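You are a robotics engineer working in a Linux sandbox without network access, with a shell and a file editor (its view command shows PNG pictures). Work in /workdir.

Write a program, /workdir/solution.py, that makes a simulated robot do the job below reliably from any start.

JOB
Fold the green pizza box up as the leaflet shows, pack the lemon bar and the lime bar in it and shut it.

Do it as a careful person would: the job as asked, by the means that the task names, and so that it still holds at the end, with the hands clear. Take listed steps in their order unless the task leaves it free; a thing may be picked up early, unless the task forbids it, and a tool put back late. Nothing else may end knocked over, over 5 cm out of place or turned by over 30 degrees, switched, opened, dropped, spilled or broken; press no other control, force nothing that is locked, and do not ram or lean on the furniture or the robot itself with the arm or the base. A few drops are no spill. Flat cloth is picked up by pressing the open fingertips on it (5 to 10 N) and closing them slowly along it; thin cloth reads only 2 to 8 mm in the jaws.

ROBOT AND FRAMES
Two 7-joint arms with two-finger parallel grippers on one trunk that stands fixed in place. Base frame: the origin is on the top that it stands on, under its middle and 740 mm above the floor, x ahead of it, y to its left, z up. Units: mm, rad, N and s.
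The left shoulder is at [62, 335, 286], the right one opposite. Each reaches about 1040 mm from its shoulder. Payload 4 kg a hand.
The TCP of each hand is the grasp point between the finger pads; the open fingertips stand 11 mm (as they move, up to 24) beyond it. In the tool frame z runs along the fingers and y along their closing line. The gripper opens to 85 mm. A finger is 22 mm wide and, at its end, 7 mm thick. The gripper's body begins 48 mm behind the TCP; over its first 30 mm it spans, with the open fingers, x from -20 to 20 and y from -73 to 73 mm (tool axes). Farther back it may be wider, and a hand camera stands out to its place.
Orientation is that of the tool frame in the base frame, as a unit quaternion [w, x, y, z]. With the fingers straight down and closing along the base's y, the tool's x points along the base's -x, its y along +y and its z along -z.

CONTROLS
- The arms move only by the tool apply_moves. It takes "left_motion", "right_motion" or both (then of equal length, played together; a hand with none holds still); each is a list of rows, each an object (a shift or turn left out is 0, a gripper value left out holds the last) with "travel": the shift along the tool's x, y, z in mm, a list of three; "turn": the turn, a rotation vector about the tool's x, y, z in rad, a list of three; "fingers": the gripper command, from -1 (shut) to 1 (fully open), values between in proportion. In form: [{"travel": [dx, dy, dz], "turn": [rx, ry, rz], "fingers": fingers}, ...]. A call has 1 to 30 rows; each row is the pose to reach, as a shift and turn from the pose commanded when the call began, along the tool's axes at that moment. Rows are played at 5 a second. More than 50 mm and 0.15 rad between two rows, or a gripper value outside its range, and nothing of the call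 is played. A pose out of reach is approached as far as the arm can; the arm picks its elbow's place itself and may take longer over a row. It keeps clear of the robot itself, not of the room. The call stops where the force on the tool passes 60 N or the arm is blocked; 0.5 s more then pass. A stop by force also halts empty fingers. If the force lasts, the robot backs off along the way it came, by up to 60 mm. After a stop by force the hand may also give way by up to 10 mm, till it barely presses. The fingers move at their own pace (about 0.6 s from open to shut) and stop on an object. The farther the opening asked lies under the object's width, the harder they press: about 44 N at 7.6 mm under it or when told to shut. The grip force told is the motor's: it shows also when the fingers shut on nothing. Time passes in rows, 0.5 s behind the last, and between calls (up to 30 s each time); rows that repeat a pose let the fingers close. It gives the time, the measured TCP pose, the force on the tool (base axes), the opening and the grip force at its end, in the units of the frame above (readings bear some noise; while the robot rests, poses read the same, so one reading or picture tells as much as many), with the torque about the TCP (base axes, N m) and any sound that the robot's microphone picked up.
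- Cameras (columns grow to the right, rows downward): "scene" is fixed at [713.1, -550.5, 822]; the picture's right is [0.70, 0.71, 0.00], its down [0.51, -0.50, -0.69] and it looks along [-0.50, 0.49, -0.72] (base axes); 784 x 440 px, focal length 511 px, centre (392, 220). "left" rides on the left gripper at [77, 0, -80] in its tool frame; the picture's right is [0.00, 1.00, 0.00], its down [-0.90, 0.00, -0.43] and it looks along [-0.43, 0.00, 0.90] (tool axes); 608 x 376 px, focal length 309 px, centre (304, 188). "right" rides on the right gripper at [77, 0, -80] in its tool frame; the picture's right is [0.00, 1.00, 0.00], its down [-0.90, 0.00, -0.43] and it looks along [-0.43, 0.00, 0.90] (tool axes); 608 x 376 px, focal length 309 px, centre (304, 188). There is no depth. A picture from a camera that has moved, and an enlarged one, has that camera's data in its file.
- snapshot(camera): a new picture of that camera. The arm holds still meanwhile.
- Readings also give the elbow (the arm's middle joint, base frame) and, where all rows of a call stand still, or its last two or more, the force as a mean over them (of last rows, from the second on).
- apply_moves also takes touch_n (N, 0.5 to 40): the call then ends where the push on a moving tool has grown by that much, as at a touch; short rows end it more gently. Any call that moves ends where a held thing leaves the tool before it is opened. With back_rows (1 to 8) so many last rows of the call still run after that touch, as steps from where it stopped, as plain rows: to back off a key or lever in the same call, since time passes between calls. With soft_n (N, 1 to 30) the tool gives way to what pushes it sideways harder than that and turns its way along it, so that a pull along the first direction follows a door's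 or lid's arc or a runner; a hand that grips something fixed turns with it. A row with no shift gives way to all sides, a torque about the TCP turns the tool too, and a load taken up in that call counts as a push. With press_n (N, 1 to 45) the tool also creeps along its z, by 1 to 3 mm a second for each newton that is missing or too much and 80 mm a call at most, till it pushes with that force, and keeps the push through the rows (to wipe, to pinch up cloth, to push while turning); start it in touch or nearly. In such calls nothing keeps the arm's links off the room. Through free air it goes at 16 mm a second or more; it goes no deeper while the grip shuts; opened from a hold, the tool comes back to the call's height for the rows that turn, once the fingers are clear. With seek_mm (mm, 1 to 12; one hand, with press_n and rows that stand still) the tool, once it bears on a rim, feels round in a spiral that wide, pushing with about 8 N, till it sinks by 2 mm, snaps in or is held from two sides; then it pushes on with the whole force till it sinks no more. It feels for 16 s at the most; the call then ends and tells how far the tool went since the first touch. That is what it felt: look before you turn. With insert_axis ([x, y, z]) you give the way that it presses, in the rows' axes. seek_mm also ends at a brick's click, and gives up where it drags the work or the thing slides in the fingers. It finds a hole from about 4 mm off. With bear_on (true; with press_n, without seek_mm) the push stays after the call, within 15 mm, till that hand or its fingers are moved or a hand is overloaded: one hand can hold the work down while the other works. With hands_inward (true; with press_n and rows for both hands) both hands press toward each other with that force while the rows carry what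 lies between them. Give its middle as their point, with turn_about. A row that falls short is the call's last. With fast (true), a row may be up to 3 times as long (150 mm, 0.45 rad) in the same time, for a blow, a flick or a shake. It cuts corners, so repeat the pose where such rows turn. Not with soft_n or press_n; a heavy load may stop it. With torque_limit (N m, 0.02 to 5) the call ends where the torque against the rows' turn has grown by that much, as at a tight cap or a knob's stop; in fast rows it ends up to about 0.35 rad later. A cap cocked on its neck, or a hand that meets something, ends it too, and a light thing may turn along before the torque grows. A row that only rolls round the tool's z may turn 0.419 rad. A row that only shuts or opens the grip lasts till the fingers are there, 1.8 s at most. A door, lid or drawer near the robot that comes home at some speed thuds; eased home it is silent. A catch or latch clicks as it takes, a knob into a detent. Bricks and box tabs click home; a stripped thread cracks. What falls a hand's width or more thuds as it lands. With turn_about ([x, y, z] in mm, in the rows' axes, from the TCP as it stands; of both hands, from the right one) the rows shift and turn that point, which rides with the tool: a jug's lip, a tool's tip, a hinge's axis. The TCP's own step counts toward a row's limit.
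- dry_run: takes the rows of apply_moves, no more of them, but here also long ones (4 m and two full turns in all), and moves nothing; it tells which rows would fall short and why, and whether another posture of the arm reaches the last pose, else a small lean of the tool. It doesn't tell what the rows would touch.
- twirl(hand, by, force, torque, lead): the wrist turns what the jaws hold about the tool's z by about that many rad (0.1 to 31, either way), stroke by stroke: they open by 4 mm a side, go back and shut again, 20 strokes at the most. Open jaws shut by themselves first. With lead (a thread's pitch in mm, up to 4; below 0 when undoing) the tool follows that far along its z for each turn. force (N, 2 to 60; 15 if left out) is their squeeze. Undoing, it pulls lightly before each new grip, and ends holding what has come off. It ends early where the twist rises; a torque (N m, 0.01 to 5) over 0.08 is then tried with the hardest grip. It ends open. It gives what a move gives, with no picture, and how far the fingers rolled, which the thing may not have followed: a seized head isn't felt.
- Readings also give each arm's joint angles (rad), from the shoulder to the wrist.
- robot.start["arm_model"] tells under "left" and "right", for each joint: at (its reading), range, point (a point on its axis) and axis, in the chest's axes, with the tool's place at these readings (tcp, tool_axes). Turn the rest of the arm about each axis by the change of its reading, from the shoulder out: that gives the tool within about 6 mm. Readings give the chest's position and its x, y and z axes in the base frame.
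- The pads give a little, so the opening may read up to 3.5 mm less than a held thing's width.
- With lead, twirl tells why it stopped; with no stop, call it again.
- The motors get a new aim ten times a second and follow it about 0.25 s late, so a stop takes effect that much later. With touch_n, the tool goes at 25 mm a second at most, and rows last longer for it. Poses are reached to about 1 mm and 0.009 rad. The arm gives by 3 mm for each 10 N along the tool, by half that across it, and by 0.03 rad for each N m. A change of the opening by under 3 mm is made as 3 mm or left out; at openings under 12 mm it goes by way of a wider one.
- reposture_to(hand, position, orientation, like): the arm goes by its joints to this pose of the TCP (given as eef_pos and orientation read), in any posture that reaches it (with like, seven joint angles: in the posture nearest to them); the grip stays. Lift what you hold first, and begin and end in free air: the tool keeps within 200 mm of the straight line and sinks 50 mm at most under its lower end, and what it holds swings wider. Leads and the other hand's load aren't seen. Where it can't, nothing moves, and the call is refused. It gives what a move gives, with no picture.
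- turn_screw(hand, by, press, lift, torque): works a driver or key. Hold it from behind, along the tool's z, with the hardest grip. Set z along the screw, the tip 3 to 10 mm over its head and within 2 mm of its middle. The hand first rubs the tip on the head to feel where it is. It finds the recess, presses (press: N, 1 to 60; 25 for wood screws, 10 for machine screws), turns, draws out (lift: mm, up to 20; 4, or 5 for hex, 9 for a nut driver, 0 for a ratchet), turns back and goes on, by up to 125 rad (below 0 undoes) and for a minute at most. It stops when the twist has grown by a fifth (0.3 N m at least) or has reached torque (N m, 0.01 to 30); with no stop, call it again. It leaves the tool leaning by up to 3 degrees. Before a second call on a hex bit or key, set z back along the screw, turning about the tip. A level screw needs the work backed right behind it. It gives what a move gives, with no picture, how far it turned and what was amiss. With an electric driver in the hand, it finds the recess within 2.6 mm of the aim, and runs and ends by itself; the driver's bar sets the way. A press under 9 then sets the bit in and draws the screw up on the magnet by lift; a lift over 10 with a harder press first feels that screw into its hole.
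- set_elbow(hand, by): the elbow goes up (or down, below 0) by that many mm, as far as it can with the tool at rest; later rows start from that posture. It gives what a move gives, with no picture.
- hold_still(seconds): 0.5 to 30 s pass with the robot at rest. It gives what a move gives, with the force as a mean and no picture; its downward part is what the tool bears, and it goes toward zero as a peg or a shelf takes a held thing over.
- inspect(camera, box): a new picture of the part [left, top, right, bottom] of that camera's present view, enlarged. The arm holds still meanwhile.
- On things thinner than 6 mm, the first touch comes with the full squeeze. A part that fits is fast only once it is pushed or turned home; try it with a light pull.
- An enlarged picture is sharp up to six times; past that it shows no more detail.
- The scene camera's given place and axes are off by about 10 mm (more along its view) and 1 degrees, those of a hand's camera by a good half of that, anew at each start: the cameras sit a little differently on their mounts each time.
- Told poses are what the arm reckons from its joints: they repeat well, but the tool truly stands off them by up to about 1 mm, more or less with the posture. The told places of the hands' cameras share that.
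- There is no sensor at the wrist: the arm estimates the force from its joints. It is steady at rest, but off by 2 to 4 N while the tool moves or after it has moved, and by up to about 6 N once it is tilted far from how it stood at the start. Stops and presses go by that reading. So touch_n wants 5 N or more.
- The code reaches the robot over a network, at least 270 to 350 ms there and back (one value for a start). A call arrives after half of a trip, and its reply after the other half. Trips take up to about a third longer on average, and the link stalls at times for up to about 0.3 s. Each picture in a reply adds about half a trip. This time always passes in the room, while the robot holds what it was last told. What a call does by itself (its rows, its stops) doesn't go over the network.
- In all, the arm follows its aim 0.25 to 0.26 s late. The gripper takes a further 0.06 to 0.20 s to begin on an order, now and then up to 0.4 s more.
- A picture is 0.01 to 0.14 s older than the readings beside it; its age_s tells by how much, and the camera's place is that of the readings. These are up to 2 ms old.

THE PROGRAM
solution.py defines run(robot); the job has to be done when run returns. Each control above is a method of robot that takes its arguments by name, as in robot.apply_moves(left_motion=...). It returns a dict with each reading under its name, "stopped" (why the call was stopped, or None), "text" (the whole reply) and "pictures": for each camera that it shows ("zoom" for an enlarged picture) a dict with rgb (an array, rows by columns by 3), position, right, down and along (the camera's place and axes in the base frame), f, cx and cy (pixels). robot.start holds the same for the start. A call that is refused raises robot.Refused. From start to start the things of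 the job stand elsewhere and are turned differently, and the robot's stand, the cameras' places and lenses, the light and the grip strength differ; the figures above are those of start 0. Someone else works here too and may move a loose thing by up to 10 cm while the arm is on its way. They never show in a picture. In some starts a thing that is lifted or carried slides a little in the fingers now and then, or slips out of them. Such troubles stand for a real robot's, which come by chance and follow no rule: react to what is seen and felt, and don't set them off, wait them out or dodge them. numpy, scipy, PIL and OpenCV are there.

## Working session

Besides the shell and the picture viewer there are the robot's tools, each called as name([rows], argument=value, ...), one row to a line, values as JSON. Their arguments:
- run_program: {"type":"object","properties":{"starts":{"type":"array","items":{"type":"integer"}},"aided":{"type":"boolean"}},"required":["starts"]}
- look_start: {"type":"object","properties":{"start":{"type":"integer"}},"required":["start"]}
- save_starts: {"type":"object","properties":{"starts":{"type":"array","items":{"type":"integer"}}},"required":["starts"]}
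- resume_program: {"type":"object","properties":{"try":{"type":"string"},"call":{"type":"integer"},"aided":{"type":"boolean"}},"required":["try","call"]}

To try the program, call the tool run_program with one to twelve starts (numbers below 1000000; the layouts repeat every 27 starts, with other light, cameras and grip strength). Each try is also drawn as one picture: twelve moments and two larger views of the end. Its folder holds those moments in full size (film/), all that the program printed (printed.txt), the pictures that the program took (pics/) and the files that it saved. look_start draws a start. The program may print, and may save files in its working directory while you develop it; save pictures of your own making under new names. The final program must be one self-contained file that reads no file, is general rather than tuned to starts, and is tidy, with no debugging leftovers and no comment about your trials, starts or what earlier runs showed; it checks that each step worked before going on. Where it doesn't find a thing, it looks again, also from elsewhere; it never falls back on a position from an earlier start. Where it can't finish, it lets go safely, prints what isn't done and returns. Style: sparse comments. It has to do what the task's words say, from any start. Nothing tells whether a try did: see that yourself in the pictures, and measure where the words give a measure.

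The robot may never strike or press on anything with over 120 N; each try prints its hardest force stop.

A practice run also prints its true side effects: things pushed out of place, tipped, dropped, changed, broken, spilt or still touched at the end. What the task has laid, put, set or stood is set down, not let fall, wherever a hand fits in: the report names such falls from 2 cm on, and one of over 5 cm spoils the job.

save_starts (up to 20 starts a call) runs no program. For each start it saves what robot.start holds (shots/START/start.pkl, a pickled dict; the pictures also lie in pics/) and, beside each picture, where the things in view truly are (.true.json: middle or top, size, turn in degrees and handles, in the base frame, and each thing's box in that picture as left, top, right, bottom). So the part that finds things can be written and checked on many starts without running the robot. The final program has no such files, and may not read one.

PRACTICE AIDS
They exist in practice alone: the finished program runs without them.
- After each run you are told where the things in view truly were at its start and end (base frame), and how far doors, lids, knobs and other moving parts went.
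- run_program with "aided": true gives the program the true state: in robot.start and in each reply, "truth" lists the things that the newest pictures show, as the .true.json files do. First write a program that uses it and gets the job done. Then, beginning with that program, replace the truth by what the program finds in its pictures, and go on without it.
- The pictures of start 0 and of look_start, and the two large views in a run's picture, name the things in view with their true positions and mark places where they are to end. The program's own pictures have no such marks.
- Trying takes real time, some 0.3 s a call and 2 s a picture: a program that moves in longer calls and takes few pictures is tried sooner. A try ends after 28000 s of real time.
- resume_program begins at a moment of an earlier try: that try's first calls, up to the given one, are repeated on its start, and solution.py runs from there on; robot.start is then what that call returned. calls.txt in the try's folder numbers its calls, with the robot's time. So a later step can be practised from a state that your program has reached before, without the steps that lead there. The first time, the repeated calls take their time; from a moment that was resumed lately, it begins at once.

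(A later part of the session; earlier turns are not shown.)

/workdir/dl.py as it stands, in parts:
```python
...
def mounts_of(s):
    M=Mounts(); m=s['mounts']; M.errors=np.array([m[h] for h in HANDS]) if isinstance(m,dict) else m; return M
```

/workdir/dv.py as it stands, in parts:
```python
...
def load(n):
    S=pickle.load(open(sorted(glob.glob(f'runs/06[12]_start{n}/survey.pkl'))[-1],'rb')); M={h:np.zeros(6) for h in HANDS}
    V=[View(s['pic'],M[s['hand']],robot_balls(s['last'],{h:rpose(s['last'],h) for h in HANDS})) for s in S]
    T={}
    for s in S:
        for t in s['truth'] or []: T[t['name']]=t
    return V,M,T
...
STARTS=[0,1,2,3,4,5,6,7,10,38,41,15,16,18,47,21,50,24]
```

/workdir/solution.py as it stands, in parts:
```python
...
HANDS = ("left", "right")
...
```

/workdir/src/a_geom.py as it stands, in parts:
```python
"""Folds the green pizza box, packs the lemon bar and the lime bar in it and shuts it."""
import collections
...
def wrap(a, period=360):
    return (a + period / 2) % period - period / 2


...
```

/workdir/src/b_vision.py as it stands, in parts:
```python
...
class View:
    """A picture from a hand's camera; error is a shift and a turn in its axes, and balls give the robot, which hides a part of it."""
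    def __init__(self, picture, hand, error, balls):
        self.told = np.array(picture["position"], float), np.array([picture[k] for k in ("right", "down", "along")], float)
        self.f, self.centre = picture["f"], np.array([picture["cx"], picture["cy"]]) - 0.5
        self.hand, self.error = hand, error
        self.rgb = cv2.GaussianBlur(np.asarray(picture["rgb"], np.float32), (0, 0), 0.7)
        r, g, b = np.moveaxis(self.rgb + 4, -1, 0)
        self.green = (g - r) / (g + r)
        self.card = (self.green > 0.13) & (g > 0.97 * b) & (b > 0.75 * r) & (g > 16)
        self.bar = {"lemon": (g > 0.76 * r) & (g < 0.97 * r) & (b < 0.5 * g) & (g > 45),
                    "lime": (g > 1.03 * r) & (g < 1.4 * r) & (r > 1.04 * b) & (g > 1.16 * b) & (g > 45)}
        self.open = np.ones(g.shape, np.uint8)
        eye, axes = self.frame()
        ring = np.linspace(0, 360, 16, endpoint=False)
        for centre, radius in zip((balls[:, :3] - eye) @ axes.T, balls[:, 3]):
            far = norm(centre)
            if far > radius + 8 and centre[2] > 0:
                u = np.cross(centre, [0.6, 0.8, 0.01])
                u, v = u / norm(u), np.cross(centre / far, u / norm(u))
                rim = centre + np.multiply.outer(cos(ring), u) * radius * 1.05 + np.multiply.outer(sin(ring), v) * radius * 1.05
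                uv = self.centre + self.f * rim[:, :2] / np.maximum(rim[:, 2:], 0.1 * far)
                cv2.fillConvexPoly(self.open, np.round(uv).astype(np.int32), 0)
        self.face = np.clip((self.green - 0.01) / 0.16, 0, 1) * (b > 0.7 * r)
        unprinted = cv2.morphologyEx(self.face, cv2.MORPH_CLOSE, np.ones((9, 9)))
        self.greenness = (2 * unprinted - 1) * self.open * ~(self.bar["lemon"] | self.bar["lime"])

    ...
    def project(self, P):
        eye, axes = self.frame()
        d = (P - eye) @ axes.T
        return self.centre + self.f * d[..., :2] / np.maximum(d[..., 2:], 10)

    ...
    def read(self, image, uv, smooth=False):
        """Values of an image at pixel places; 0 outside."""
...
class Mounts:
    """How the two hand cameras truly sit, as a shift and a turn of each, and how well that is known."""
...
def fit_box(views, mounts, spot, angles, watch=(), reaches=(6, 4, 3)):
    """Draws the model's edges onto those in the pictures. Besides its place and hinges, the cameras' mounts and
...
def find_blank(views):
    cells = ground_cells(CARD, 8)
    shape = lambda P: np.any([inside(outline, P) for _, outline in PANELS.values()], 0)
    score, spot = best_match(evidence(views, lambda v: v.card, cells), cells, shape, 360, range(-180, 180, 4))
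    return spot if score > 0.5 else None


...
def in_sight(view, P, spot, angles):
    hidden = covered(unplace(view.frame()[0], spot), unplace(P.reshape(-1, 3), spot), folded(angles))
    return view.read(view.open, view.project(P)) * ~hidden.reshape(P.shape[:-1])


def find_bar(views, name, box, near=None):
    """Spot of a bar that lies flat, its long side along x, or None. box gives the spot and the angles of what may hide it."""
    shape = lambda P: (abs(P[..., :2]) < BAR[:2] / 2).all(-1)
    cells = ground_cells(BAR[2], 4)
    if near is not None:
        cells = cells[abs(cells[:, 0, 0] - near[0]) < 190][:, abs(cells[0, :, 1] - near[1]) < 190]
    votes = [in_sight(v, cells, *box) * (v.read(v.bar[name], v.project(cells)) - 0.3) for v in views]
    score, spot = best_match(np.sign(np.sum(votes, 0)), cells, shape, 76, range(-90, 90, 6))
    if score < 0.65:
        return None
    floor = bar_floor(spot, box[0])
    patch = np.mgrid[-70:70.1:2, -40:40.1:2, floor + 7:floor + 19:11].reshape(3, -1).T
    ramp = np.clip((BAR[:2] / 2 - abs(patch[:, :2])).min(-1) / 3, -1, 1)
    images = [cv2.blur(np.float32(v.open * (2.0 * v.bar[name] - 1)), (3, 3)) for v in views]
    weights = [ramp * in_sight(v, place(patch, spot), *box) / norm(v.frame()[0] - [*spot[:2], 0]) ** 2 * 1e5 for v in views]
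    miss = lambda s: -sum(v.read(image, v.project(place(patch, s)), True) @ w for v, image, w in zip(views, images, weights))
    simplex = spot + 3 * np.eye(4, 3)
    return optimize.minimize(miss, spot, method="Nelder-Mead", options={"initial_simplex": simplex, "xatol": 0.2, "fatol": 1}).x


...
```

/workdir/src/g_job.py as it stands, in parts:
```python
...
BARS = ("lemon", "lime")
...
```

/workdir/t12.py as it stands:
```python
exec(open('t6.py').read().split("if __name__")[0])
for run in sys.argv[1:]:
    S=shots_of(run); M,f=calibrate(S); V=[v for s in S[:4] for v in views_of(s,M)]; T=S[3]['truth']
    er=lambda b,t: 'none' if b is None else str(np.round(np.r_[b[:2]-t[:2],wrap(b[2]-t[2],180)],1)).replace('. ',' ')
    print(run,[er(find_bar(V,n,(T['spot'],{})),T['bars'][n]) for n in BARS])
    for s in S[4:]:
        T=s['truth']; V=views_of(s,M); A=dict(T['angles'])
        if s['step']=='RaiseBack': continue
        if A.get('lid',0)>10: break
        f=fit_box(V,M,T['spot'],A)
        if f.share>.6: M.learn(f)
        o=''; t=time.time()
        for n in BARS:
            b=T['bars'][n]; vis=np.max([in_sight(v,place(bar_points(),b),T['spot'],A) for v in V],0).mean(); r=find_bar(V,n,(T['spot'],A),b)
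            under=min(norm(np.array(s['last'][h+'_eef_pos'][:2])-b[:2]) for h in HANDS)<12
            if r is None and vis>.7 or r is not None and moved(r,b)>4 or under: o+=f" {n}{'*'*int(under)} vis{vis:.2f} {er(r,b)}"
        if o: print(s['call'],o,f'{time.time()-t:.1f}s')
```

View /workdir/v/m.png

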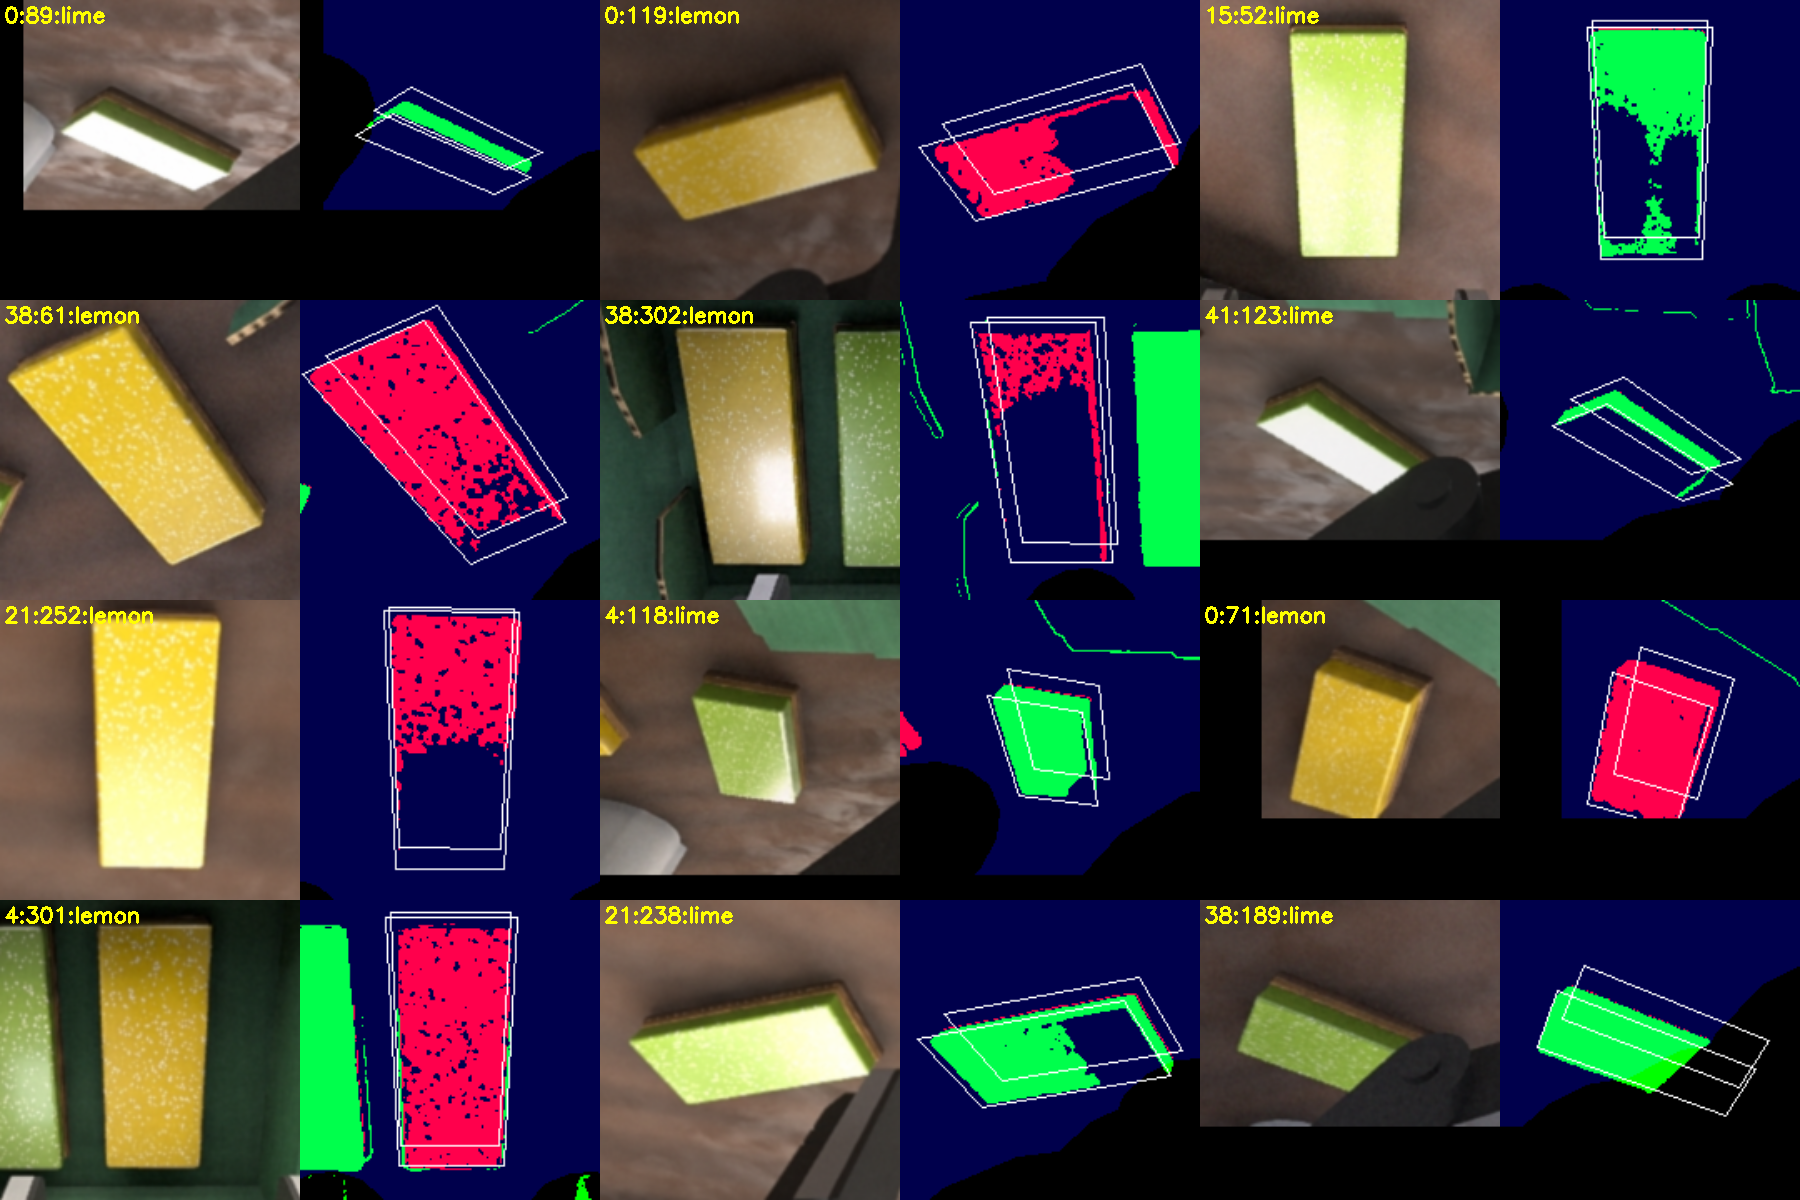

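```bash
cd /workdir; cat > /tmp/ed.py <<'E'
def sub(s,a,b):
    assert a in s,a
    return s.replace(a,b)
s=open('src/b_vision.py').read()
a=s.index('        self.bar = {"lemon"'); b=s.index('        self.open = np.ones')
s=s[:a]+'''        hue = cv2.cvtColor(self.rgb / 255, cv2.COLOR_RGB2HSV)[..., 0]
        yellowish = (g - b > 12 + 0.07 * g) & (g > 45)
        self.bar = {"lemon": yellowish & (hue > 40) & (hue < 61), "lime": yellowish & (hue > 59) & (hue < 102)}
        self.glare = (g > 225) & (g - b < 30)
'''+s[b:]
s=sub(s,'''    return view.read(view.open, view.project(P)) * ~hidden.reshape(P.shape[:-1])''','''    return view.read(view.open * ~view.glare, view.project(P)) * ~hidden.reshape(P.shape[:-1])''')
s=sub(s,"np.float32(v.open * (2.0 * v.bar[name] - 1))","np.float32(v.open * (2.0 * v.bar[name] + v.glare - 1))")
open('src/b_vision.py','w').write(s)
s=open('dv.py').read()
s=s.replace("M={h:np.zeros(6) for h in HANDS}","M=Mounts()").replace("View(s['pic'],M[s['hand']],","View(s['pic'],s['hand'],np.zeros(6),")
open('dv.py','w').write(s)
E
python3 /tmp/ed.py
cat > t14.py <<'E'
exec(open('dv.py').read())
for n in STARTS[int(sys.argv[1])::2]:
    V,M,T=load(n); V=V[:8]; t=time.time(); sp=find_blank(V); f=fit_box(V,M,sp,{},reaches=(12,12,8,5,3,2)); B=T['green pizza box']; ts=np.r_[B['centre'][:2],B['yaw']]
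    er=lambda b,t,p=180: 'none' if b is None else str(np.round(np.r_[b[:2]-t[:2],wrap(b[2]-t[2],p)],1)).replace('. ',' ')
    print(n,er(f.spot,ts,360),'%.2f %.1f'%(f.share,f.doubt),[er(find_bar(V,k,(f.spot,{})),np.r_[T[k+' bar']['centre'][:2],T[k+' bar']['yaw']-90]) for k in BARS],'%.0fs'%(time.time()-t))
E
export OMP_NUM_THREADS=1;( (python3 t14.py 0; python3 t12.py 067_start0 067_start4 067_start15) > o1.txt & (python3 t14.py 1; python3 t12.py 067_start38 067_start41 067_start21) > o2.txt; wait); cat o1.txt o2.txt | grep -vE '^[0-9]+ +l[a-z]+\* vis1.00 \[ ?-?[01](\.[0-9])? +-?[01](\.[0-9])? +-?[01](\.[0-9])? ?\] 0' | cut -c1-250 | head -c 6000
```

```text
0 [ 1.1 -0.6 -0.2] 0.92 1.2 ['[-0.3 -0.3 -1.1]', '[-0.5 -0.8 -0.8]'] 6s
2 [-0.3 -0.9  0.3] 0.91 1.2 ['[-2.2 -1.7 -0.1]', '[-0.5 -2.6  0.1]'] 6s
4 [ 0.5  0.7 -0.2] 0.91 1.2 ['[ 0.6  0.9 -0.1]', '[ 0.8  1.1 -0.4]'] 6s
6 [-0.9 -1.3 -0.2] 0.89 1.2 ['[-2.7 -0.5  0.1]', '[-3.4 -0.1  0.6]'] 6s
10 [0.5 1.1 0.2] 0.86 1.2 ['[1  0.7 0.1]', '[-0.8  0.5 -0.5]'] 6s
41 [ 0.5  1.1 -0.3] 0.80 1.2 ['[ 2   0.4 -0.3]', '[ 0.8 -0.8 -0.1]'] 7s
16 [-1.3 -0.1 -0.1] 0.91 1.4 ['[-2  -0.6  0.2]', '[-1.9 -1.4  0.4]'] 7s
47 [0  0  0.1] 0.85 1.3 ['[-1.6 -1.4 -0.4]', '[-2.1 -0.5 -1.3]'] 6s
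50 [ 0.1 -1.8 -0.3] 0.85 1.2 ['[-1.2 -2.4 -0.1]', '[-0.5 -2   0.7]'] 6s
067_start0 ['[-0.2 -0.6 -1 ]', '[ 0.4 -1.7 -1.1]']
45  lemon vis0.55 [  4.2  -7.5 -13.8] 0.3s
57  lemon vis0.55 [  8.4  -9.1 -21.6] 0.2s
60  lemon vis1.00 [ 1.4 -4.7 -1.7] 0.3s
71  lemon vis0.97 [ 2.7 -8.4 -1.4] 0.2s
119  lemon vis1.00 [-1.7 -1.5  1.1] 0.3s
130  lemon vis1.00 [-1.7 -1.3  1.4] 0.3s
159  lemon vis0.58 [-0.9 -2.2 -2.7] 0.3s
173  lemon vis0.50 [ 2.7 -5.7 -0.1] 0.3s
180  lemon vis0.45 [ 2.9 -5.6  0.1] 0.3s
183  lemon vis0.89 [-0.1  8.5 -0.5] 0.3s
197  lemon vis0.85 [ 0.4  8.8 -0.2] 0.3s
233  lemon vis0.36 [ 2.8 -5.6 -0.1] 0.2s
067_start4 ['[ 0.5  0.7 -0.7]', '[ 1.1  1.1 -0.4]']
63  lime vis0.64 [ 4.5  0.6 -0.7] 0.3s
107  lime vis0.98 [ 3.5 -0.1 -1.7] 0.2s
118  lime vis0.98 [ 7.1 -2.9 -2.1] 0.3s
154  lemon vis0.71 [-5.4 -6.2  9.2] lime vis0.64 [5.5 1.7 7.4] 0.3s
165  lime vis0.68 [-5.9 -2.8 11.9] 0.3s
289  lemon* vis1.00 [ 0.8 -0.6 -0.7] lime vis1.00 [ 8  -2.1 -0.2] 0.3s
301  lemon* vis1.00 [2.9 0.3 0.5] 0.3s
305  lime vis0.92 [ 2.1  3.8 -0.4] 0.3s
067_start15 ['[-3.1 -1.6 -0.6]', '[-1.3 -2.5  0.2]']
41  lemon vis0.77 [ 1.4 -3.4 -0.8] lime* vis1.00 [ 3.7  0.3 -0.3] 0.3s
52  lemon vis0.77 [ 1.5 -2.6 -0.6] lime* vis1.00 [ 3.2  0  -0 ] 0.3s
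54  lemon vis0.76 [ 1.6 -2.6 -0.7] lime* vis1.00 [ 3.5 -0.1 -0.3] 0.3s
56  lemon vis0.76 [ 1.3 -2.8 -0.7] lime* vis1.00 [ 3.4 -0.1 -0.1] 0.3s
58  lemon vis0.76 [ 1.4 -2.6 -0.7] lime* vis1.00 [ 3.3 -0.1 -0.2] 0.3s
60  lemon vis0.76 [ 1.3 -2.5 -0.8] lime* vis1.00 [ 3.7  0.2 -0.2] 0.3s
62  lemon vis0.76 [ 1.3 -2.5 -0.7] lime* vis1.00 [ 3.7  0.2 -0.2] 0.3s
64  lemon vis0.76 [ 1.4 -2.5 -0.6] lime* vis1.00 [ 3.7  0.3 -0.2] 0.3s
66  lime* vis1.00 [ 3.5 -0.2 -0.3] 0.3s
1 [-0.2 -0.6  0 ] 0.88 1.3 ['[-1.6 -0.3 -0.1]', '[-2.6 -0.6  0 ]'] 7s
3 [ 0.4 -0.4  0.2] 0.85 1.2 ['[-0.6 -1.8 -0.5]', '[-0.9 -0.7  0 ]'] 6s
5 [ 0.6  0.4 -0.3] 0.87 1.5 ['[-1.9  0.9 -0.2]', '[-1.1  1.2 -0.3]'] 6s
7 [-1  -0.5 -0.5] 0.88 1.3 ['[-1.9  0.3 -0.1]', '[-2.5  0.6  0.9]'] 6s
38 [0.5 0.6 0.3] 0.89 1.3 ['[-1.3  0.5 -0.3]', '[-1.6  1.8 -0.3]'] 6s
15 [-0.6 -1.7 -0.3] 0.91 1.2 ['[-3.4 -1.4 -0.4]', '[-1.2 -2.6 -0.1]'] 6s
18 [ 0   0.9 -0.6] 0.87 1.2 ['[-2.3  1  -0.5]', '[-1.2  0.2  0.2]'] 6s
21 [-0.3  0.7 -0.3] 0.88 1.3 ['[-1.8  2.9  0.7]', '[-2.9  0.7  0.7]'] 6s
24 [ 0.1 -1.7  0.4] 0.90 1.2 ['[-1.4 -1.7  0.8]', '[-1.6 -1.4 -0.2]'] 7s
067_start38 ['[-1.4  0.4 -0.4]', '[-1.5  1.8 -0.2]']
43  lemon vis0.67 [ -4.8  -2.6 -11.4] 0.3s
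46  lime vis0.85 [-0.4 -0.4  4.3] 0.3s
58  lime vis0.79 [ 0.9 -1.3  3.5] 0.3s
72  lemon vis0.98 [-2.5 -0.3 -1.5] 0.3s
92  lemon vis0.68 [ 8.2  0.3 -6 ] lime vis0.65 [1  0.5 2.2] 0.3s
103  lemon vis0.68 [5.6 1.4 1.4] lime vis0.64 [ 2.7 -5.8 13.6] 0.3s
106  lemon vis0.64 [ 3.5 -0.9  6.9] 0.3s
117  lemon vis0.50 [ 6.3 -3.4 10.9] 0.3s
165  lime vis0.89 [0.9 0.3 5 ] 0.3s
176  lemon vis0.73 [ 3.6 -6.2  0.5] 0.2s
180  lime vis0.58 [-4   0.8  1.3] 0.3s
186  lime vis0.58 [-6.4 -0.6  4 ] 0.3s
189  lime vis0.62 [ 7.8  4.3 11.9] 0.3s
288  lemon* vis1.00 [-0.3  0.2  0.3] lime vis0.71 [ 0.8 -2.4 -4.3] 0.3s
291  lemon vis0.71 [-1.2  3.5  2.4] lime* vis1.00 [-0.1 -1.1 -0.1] 0.3s
302  lime* vis1.00 [ 2  -1.3  0.2] 0.3s
306  lemon vis0.94 [-1.4  2.3 -1.4] 0.3s
309  lemon vis0.94 [-0.1  3.4 -2.6] 0.3s
067_start41 ['[ 2.2  0.1 -0.3]', '[ 0.9 -0.6 -0.4]']
18  lemon vis0.45 [ 5.3 -0   0.4] lime* vis1.00 [ 0.6  0.6 -0.3] 0.3s
92  lemon vis1.00 [ 2.3 -0.9 -1.5] 0.2s
103  lemon vis0.89 [ 2.3 -3.4 -2 ] 0.2s
150  lemon vis0.56 [6.3 4.6 1.3] 0.2s
154  lemon vis0.82 [ 1.2 -3.4  0.4] lime vis0.45 [ 5   4  -2.4] 0.3s
165  lime vis0.74 [ 3.1 -2  -3.1] 0.2s
169  lemon vis0.65 [ 6.6 -4.6 -1.7] 0.2s
175  lemon vis0.67 [ 7.2 -6  -1.7] 0.2s
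255  lime vis0.79 [ 7.1 -3.4 -1.4] 0.3s
272  lemon* vis1.00 [ 0.4  0.2 -0.9] lime vis0.91 [-3.1 -2.9  1.1] 0.3s
284  lemon* vis1.00 [-2  -0.7  0.5] 0.3s
298  lime vis0.85 [ 0.1 -3.7 -4.2] 0.3s
067_start21 ['[-2   2.9  0.8]', '[-2.3  0.2  0.9]']
133  lemon vis0.62 [-10.6  -6.6 -15.7] 0.2s
238  lemon* vis1.00 [-0.2 -0   0.8] lime vis0.94 [-1.7  0.7  3 ] 0.3s
```

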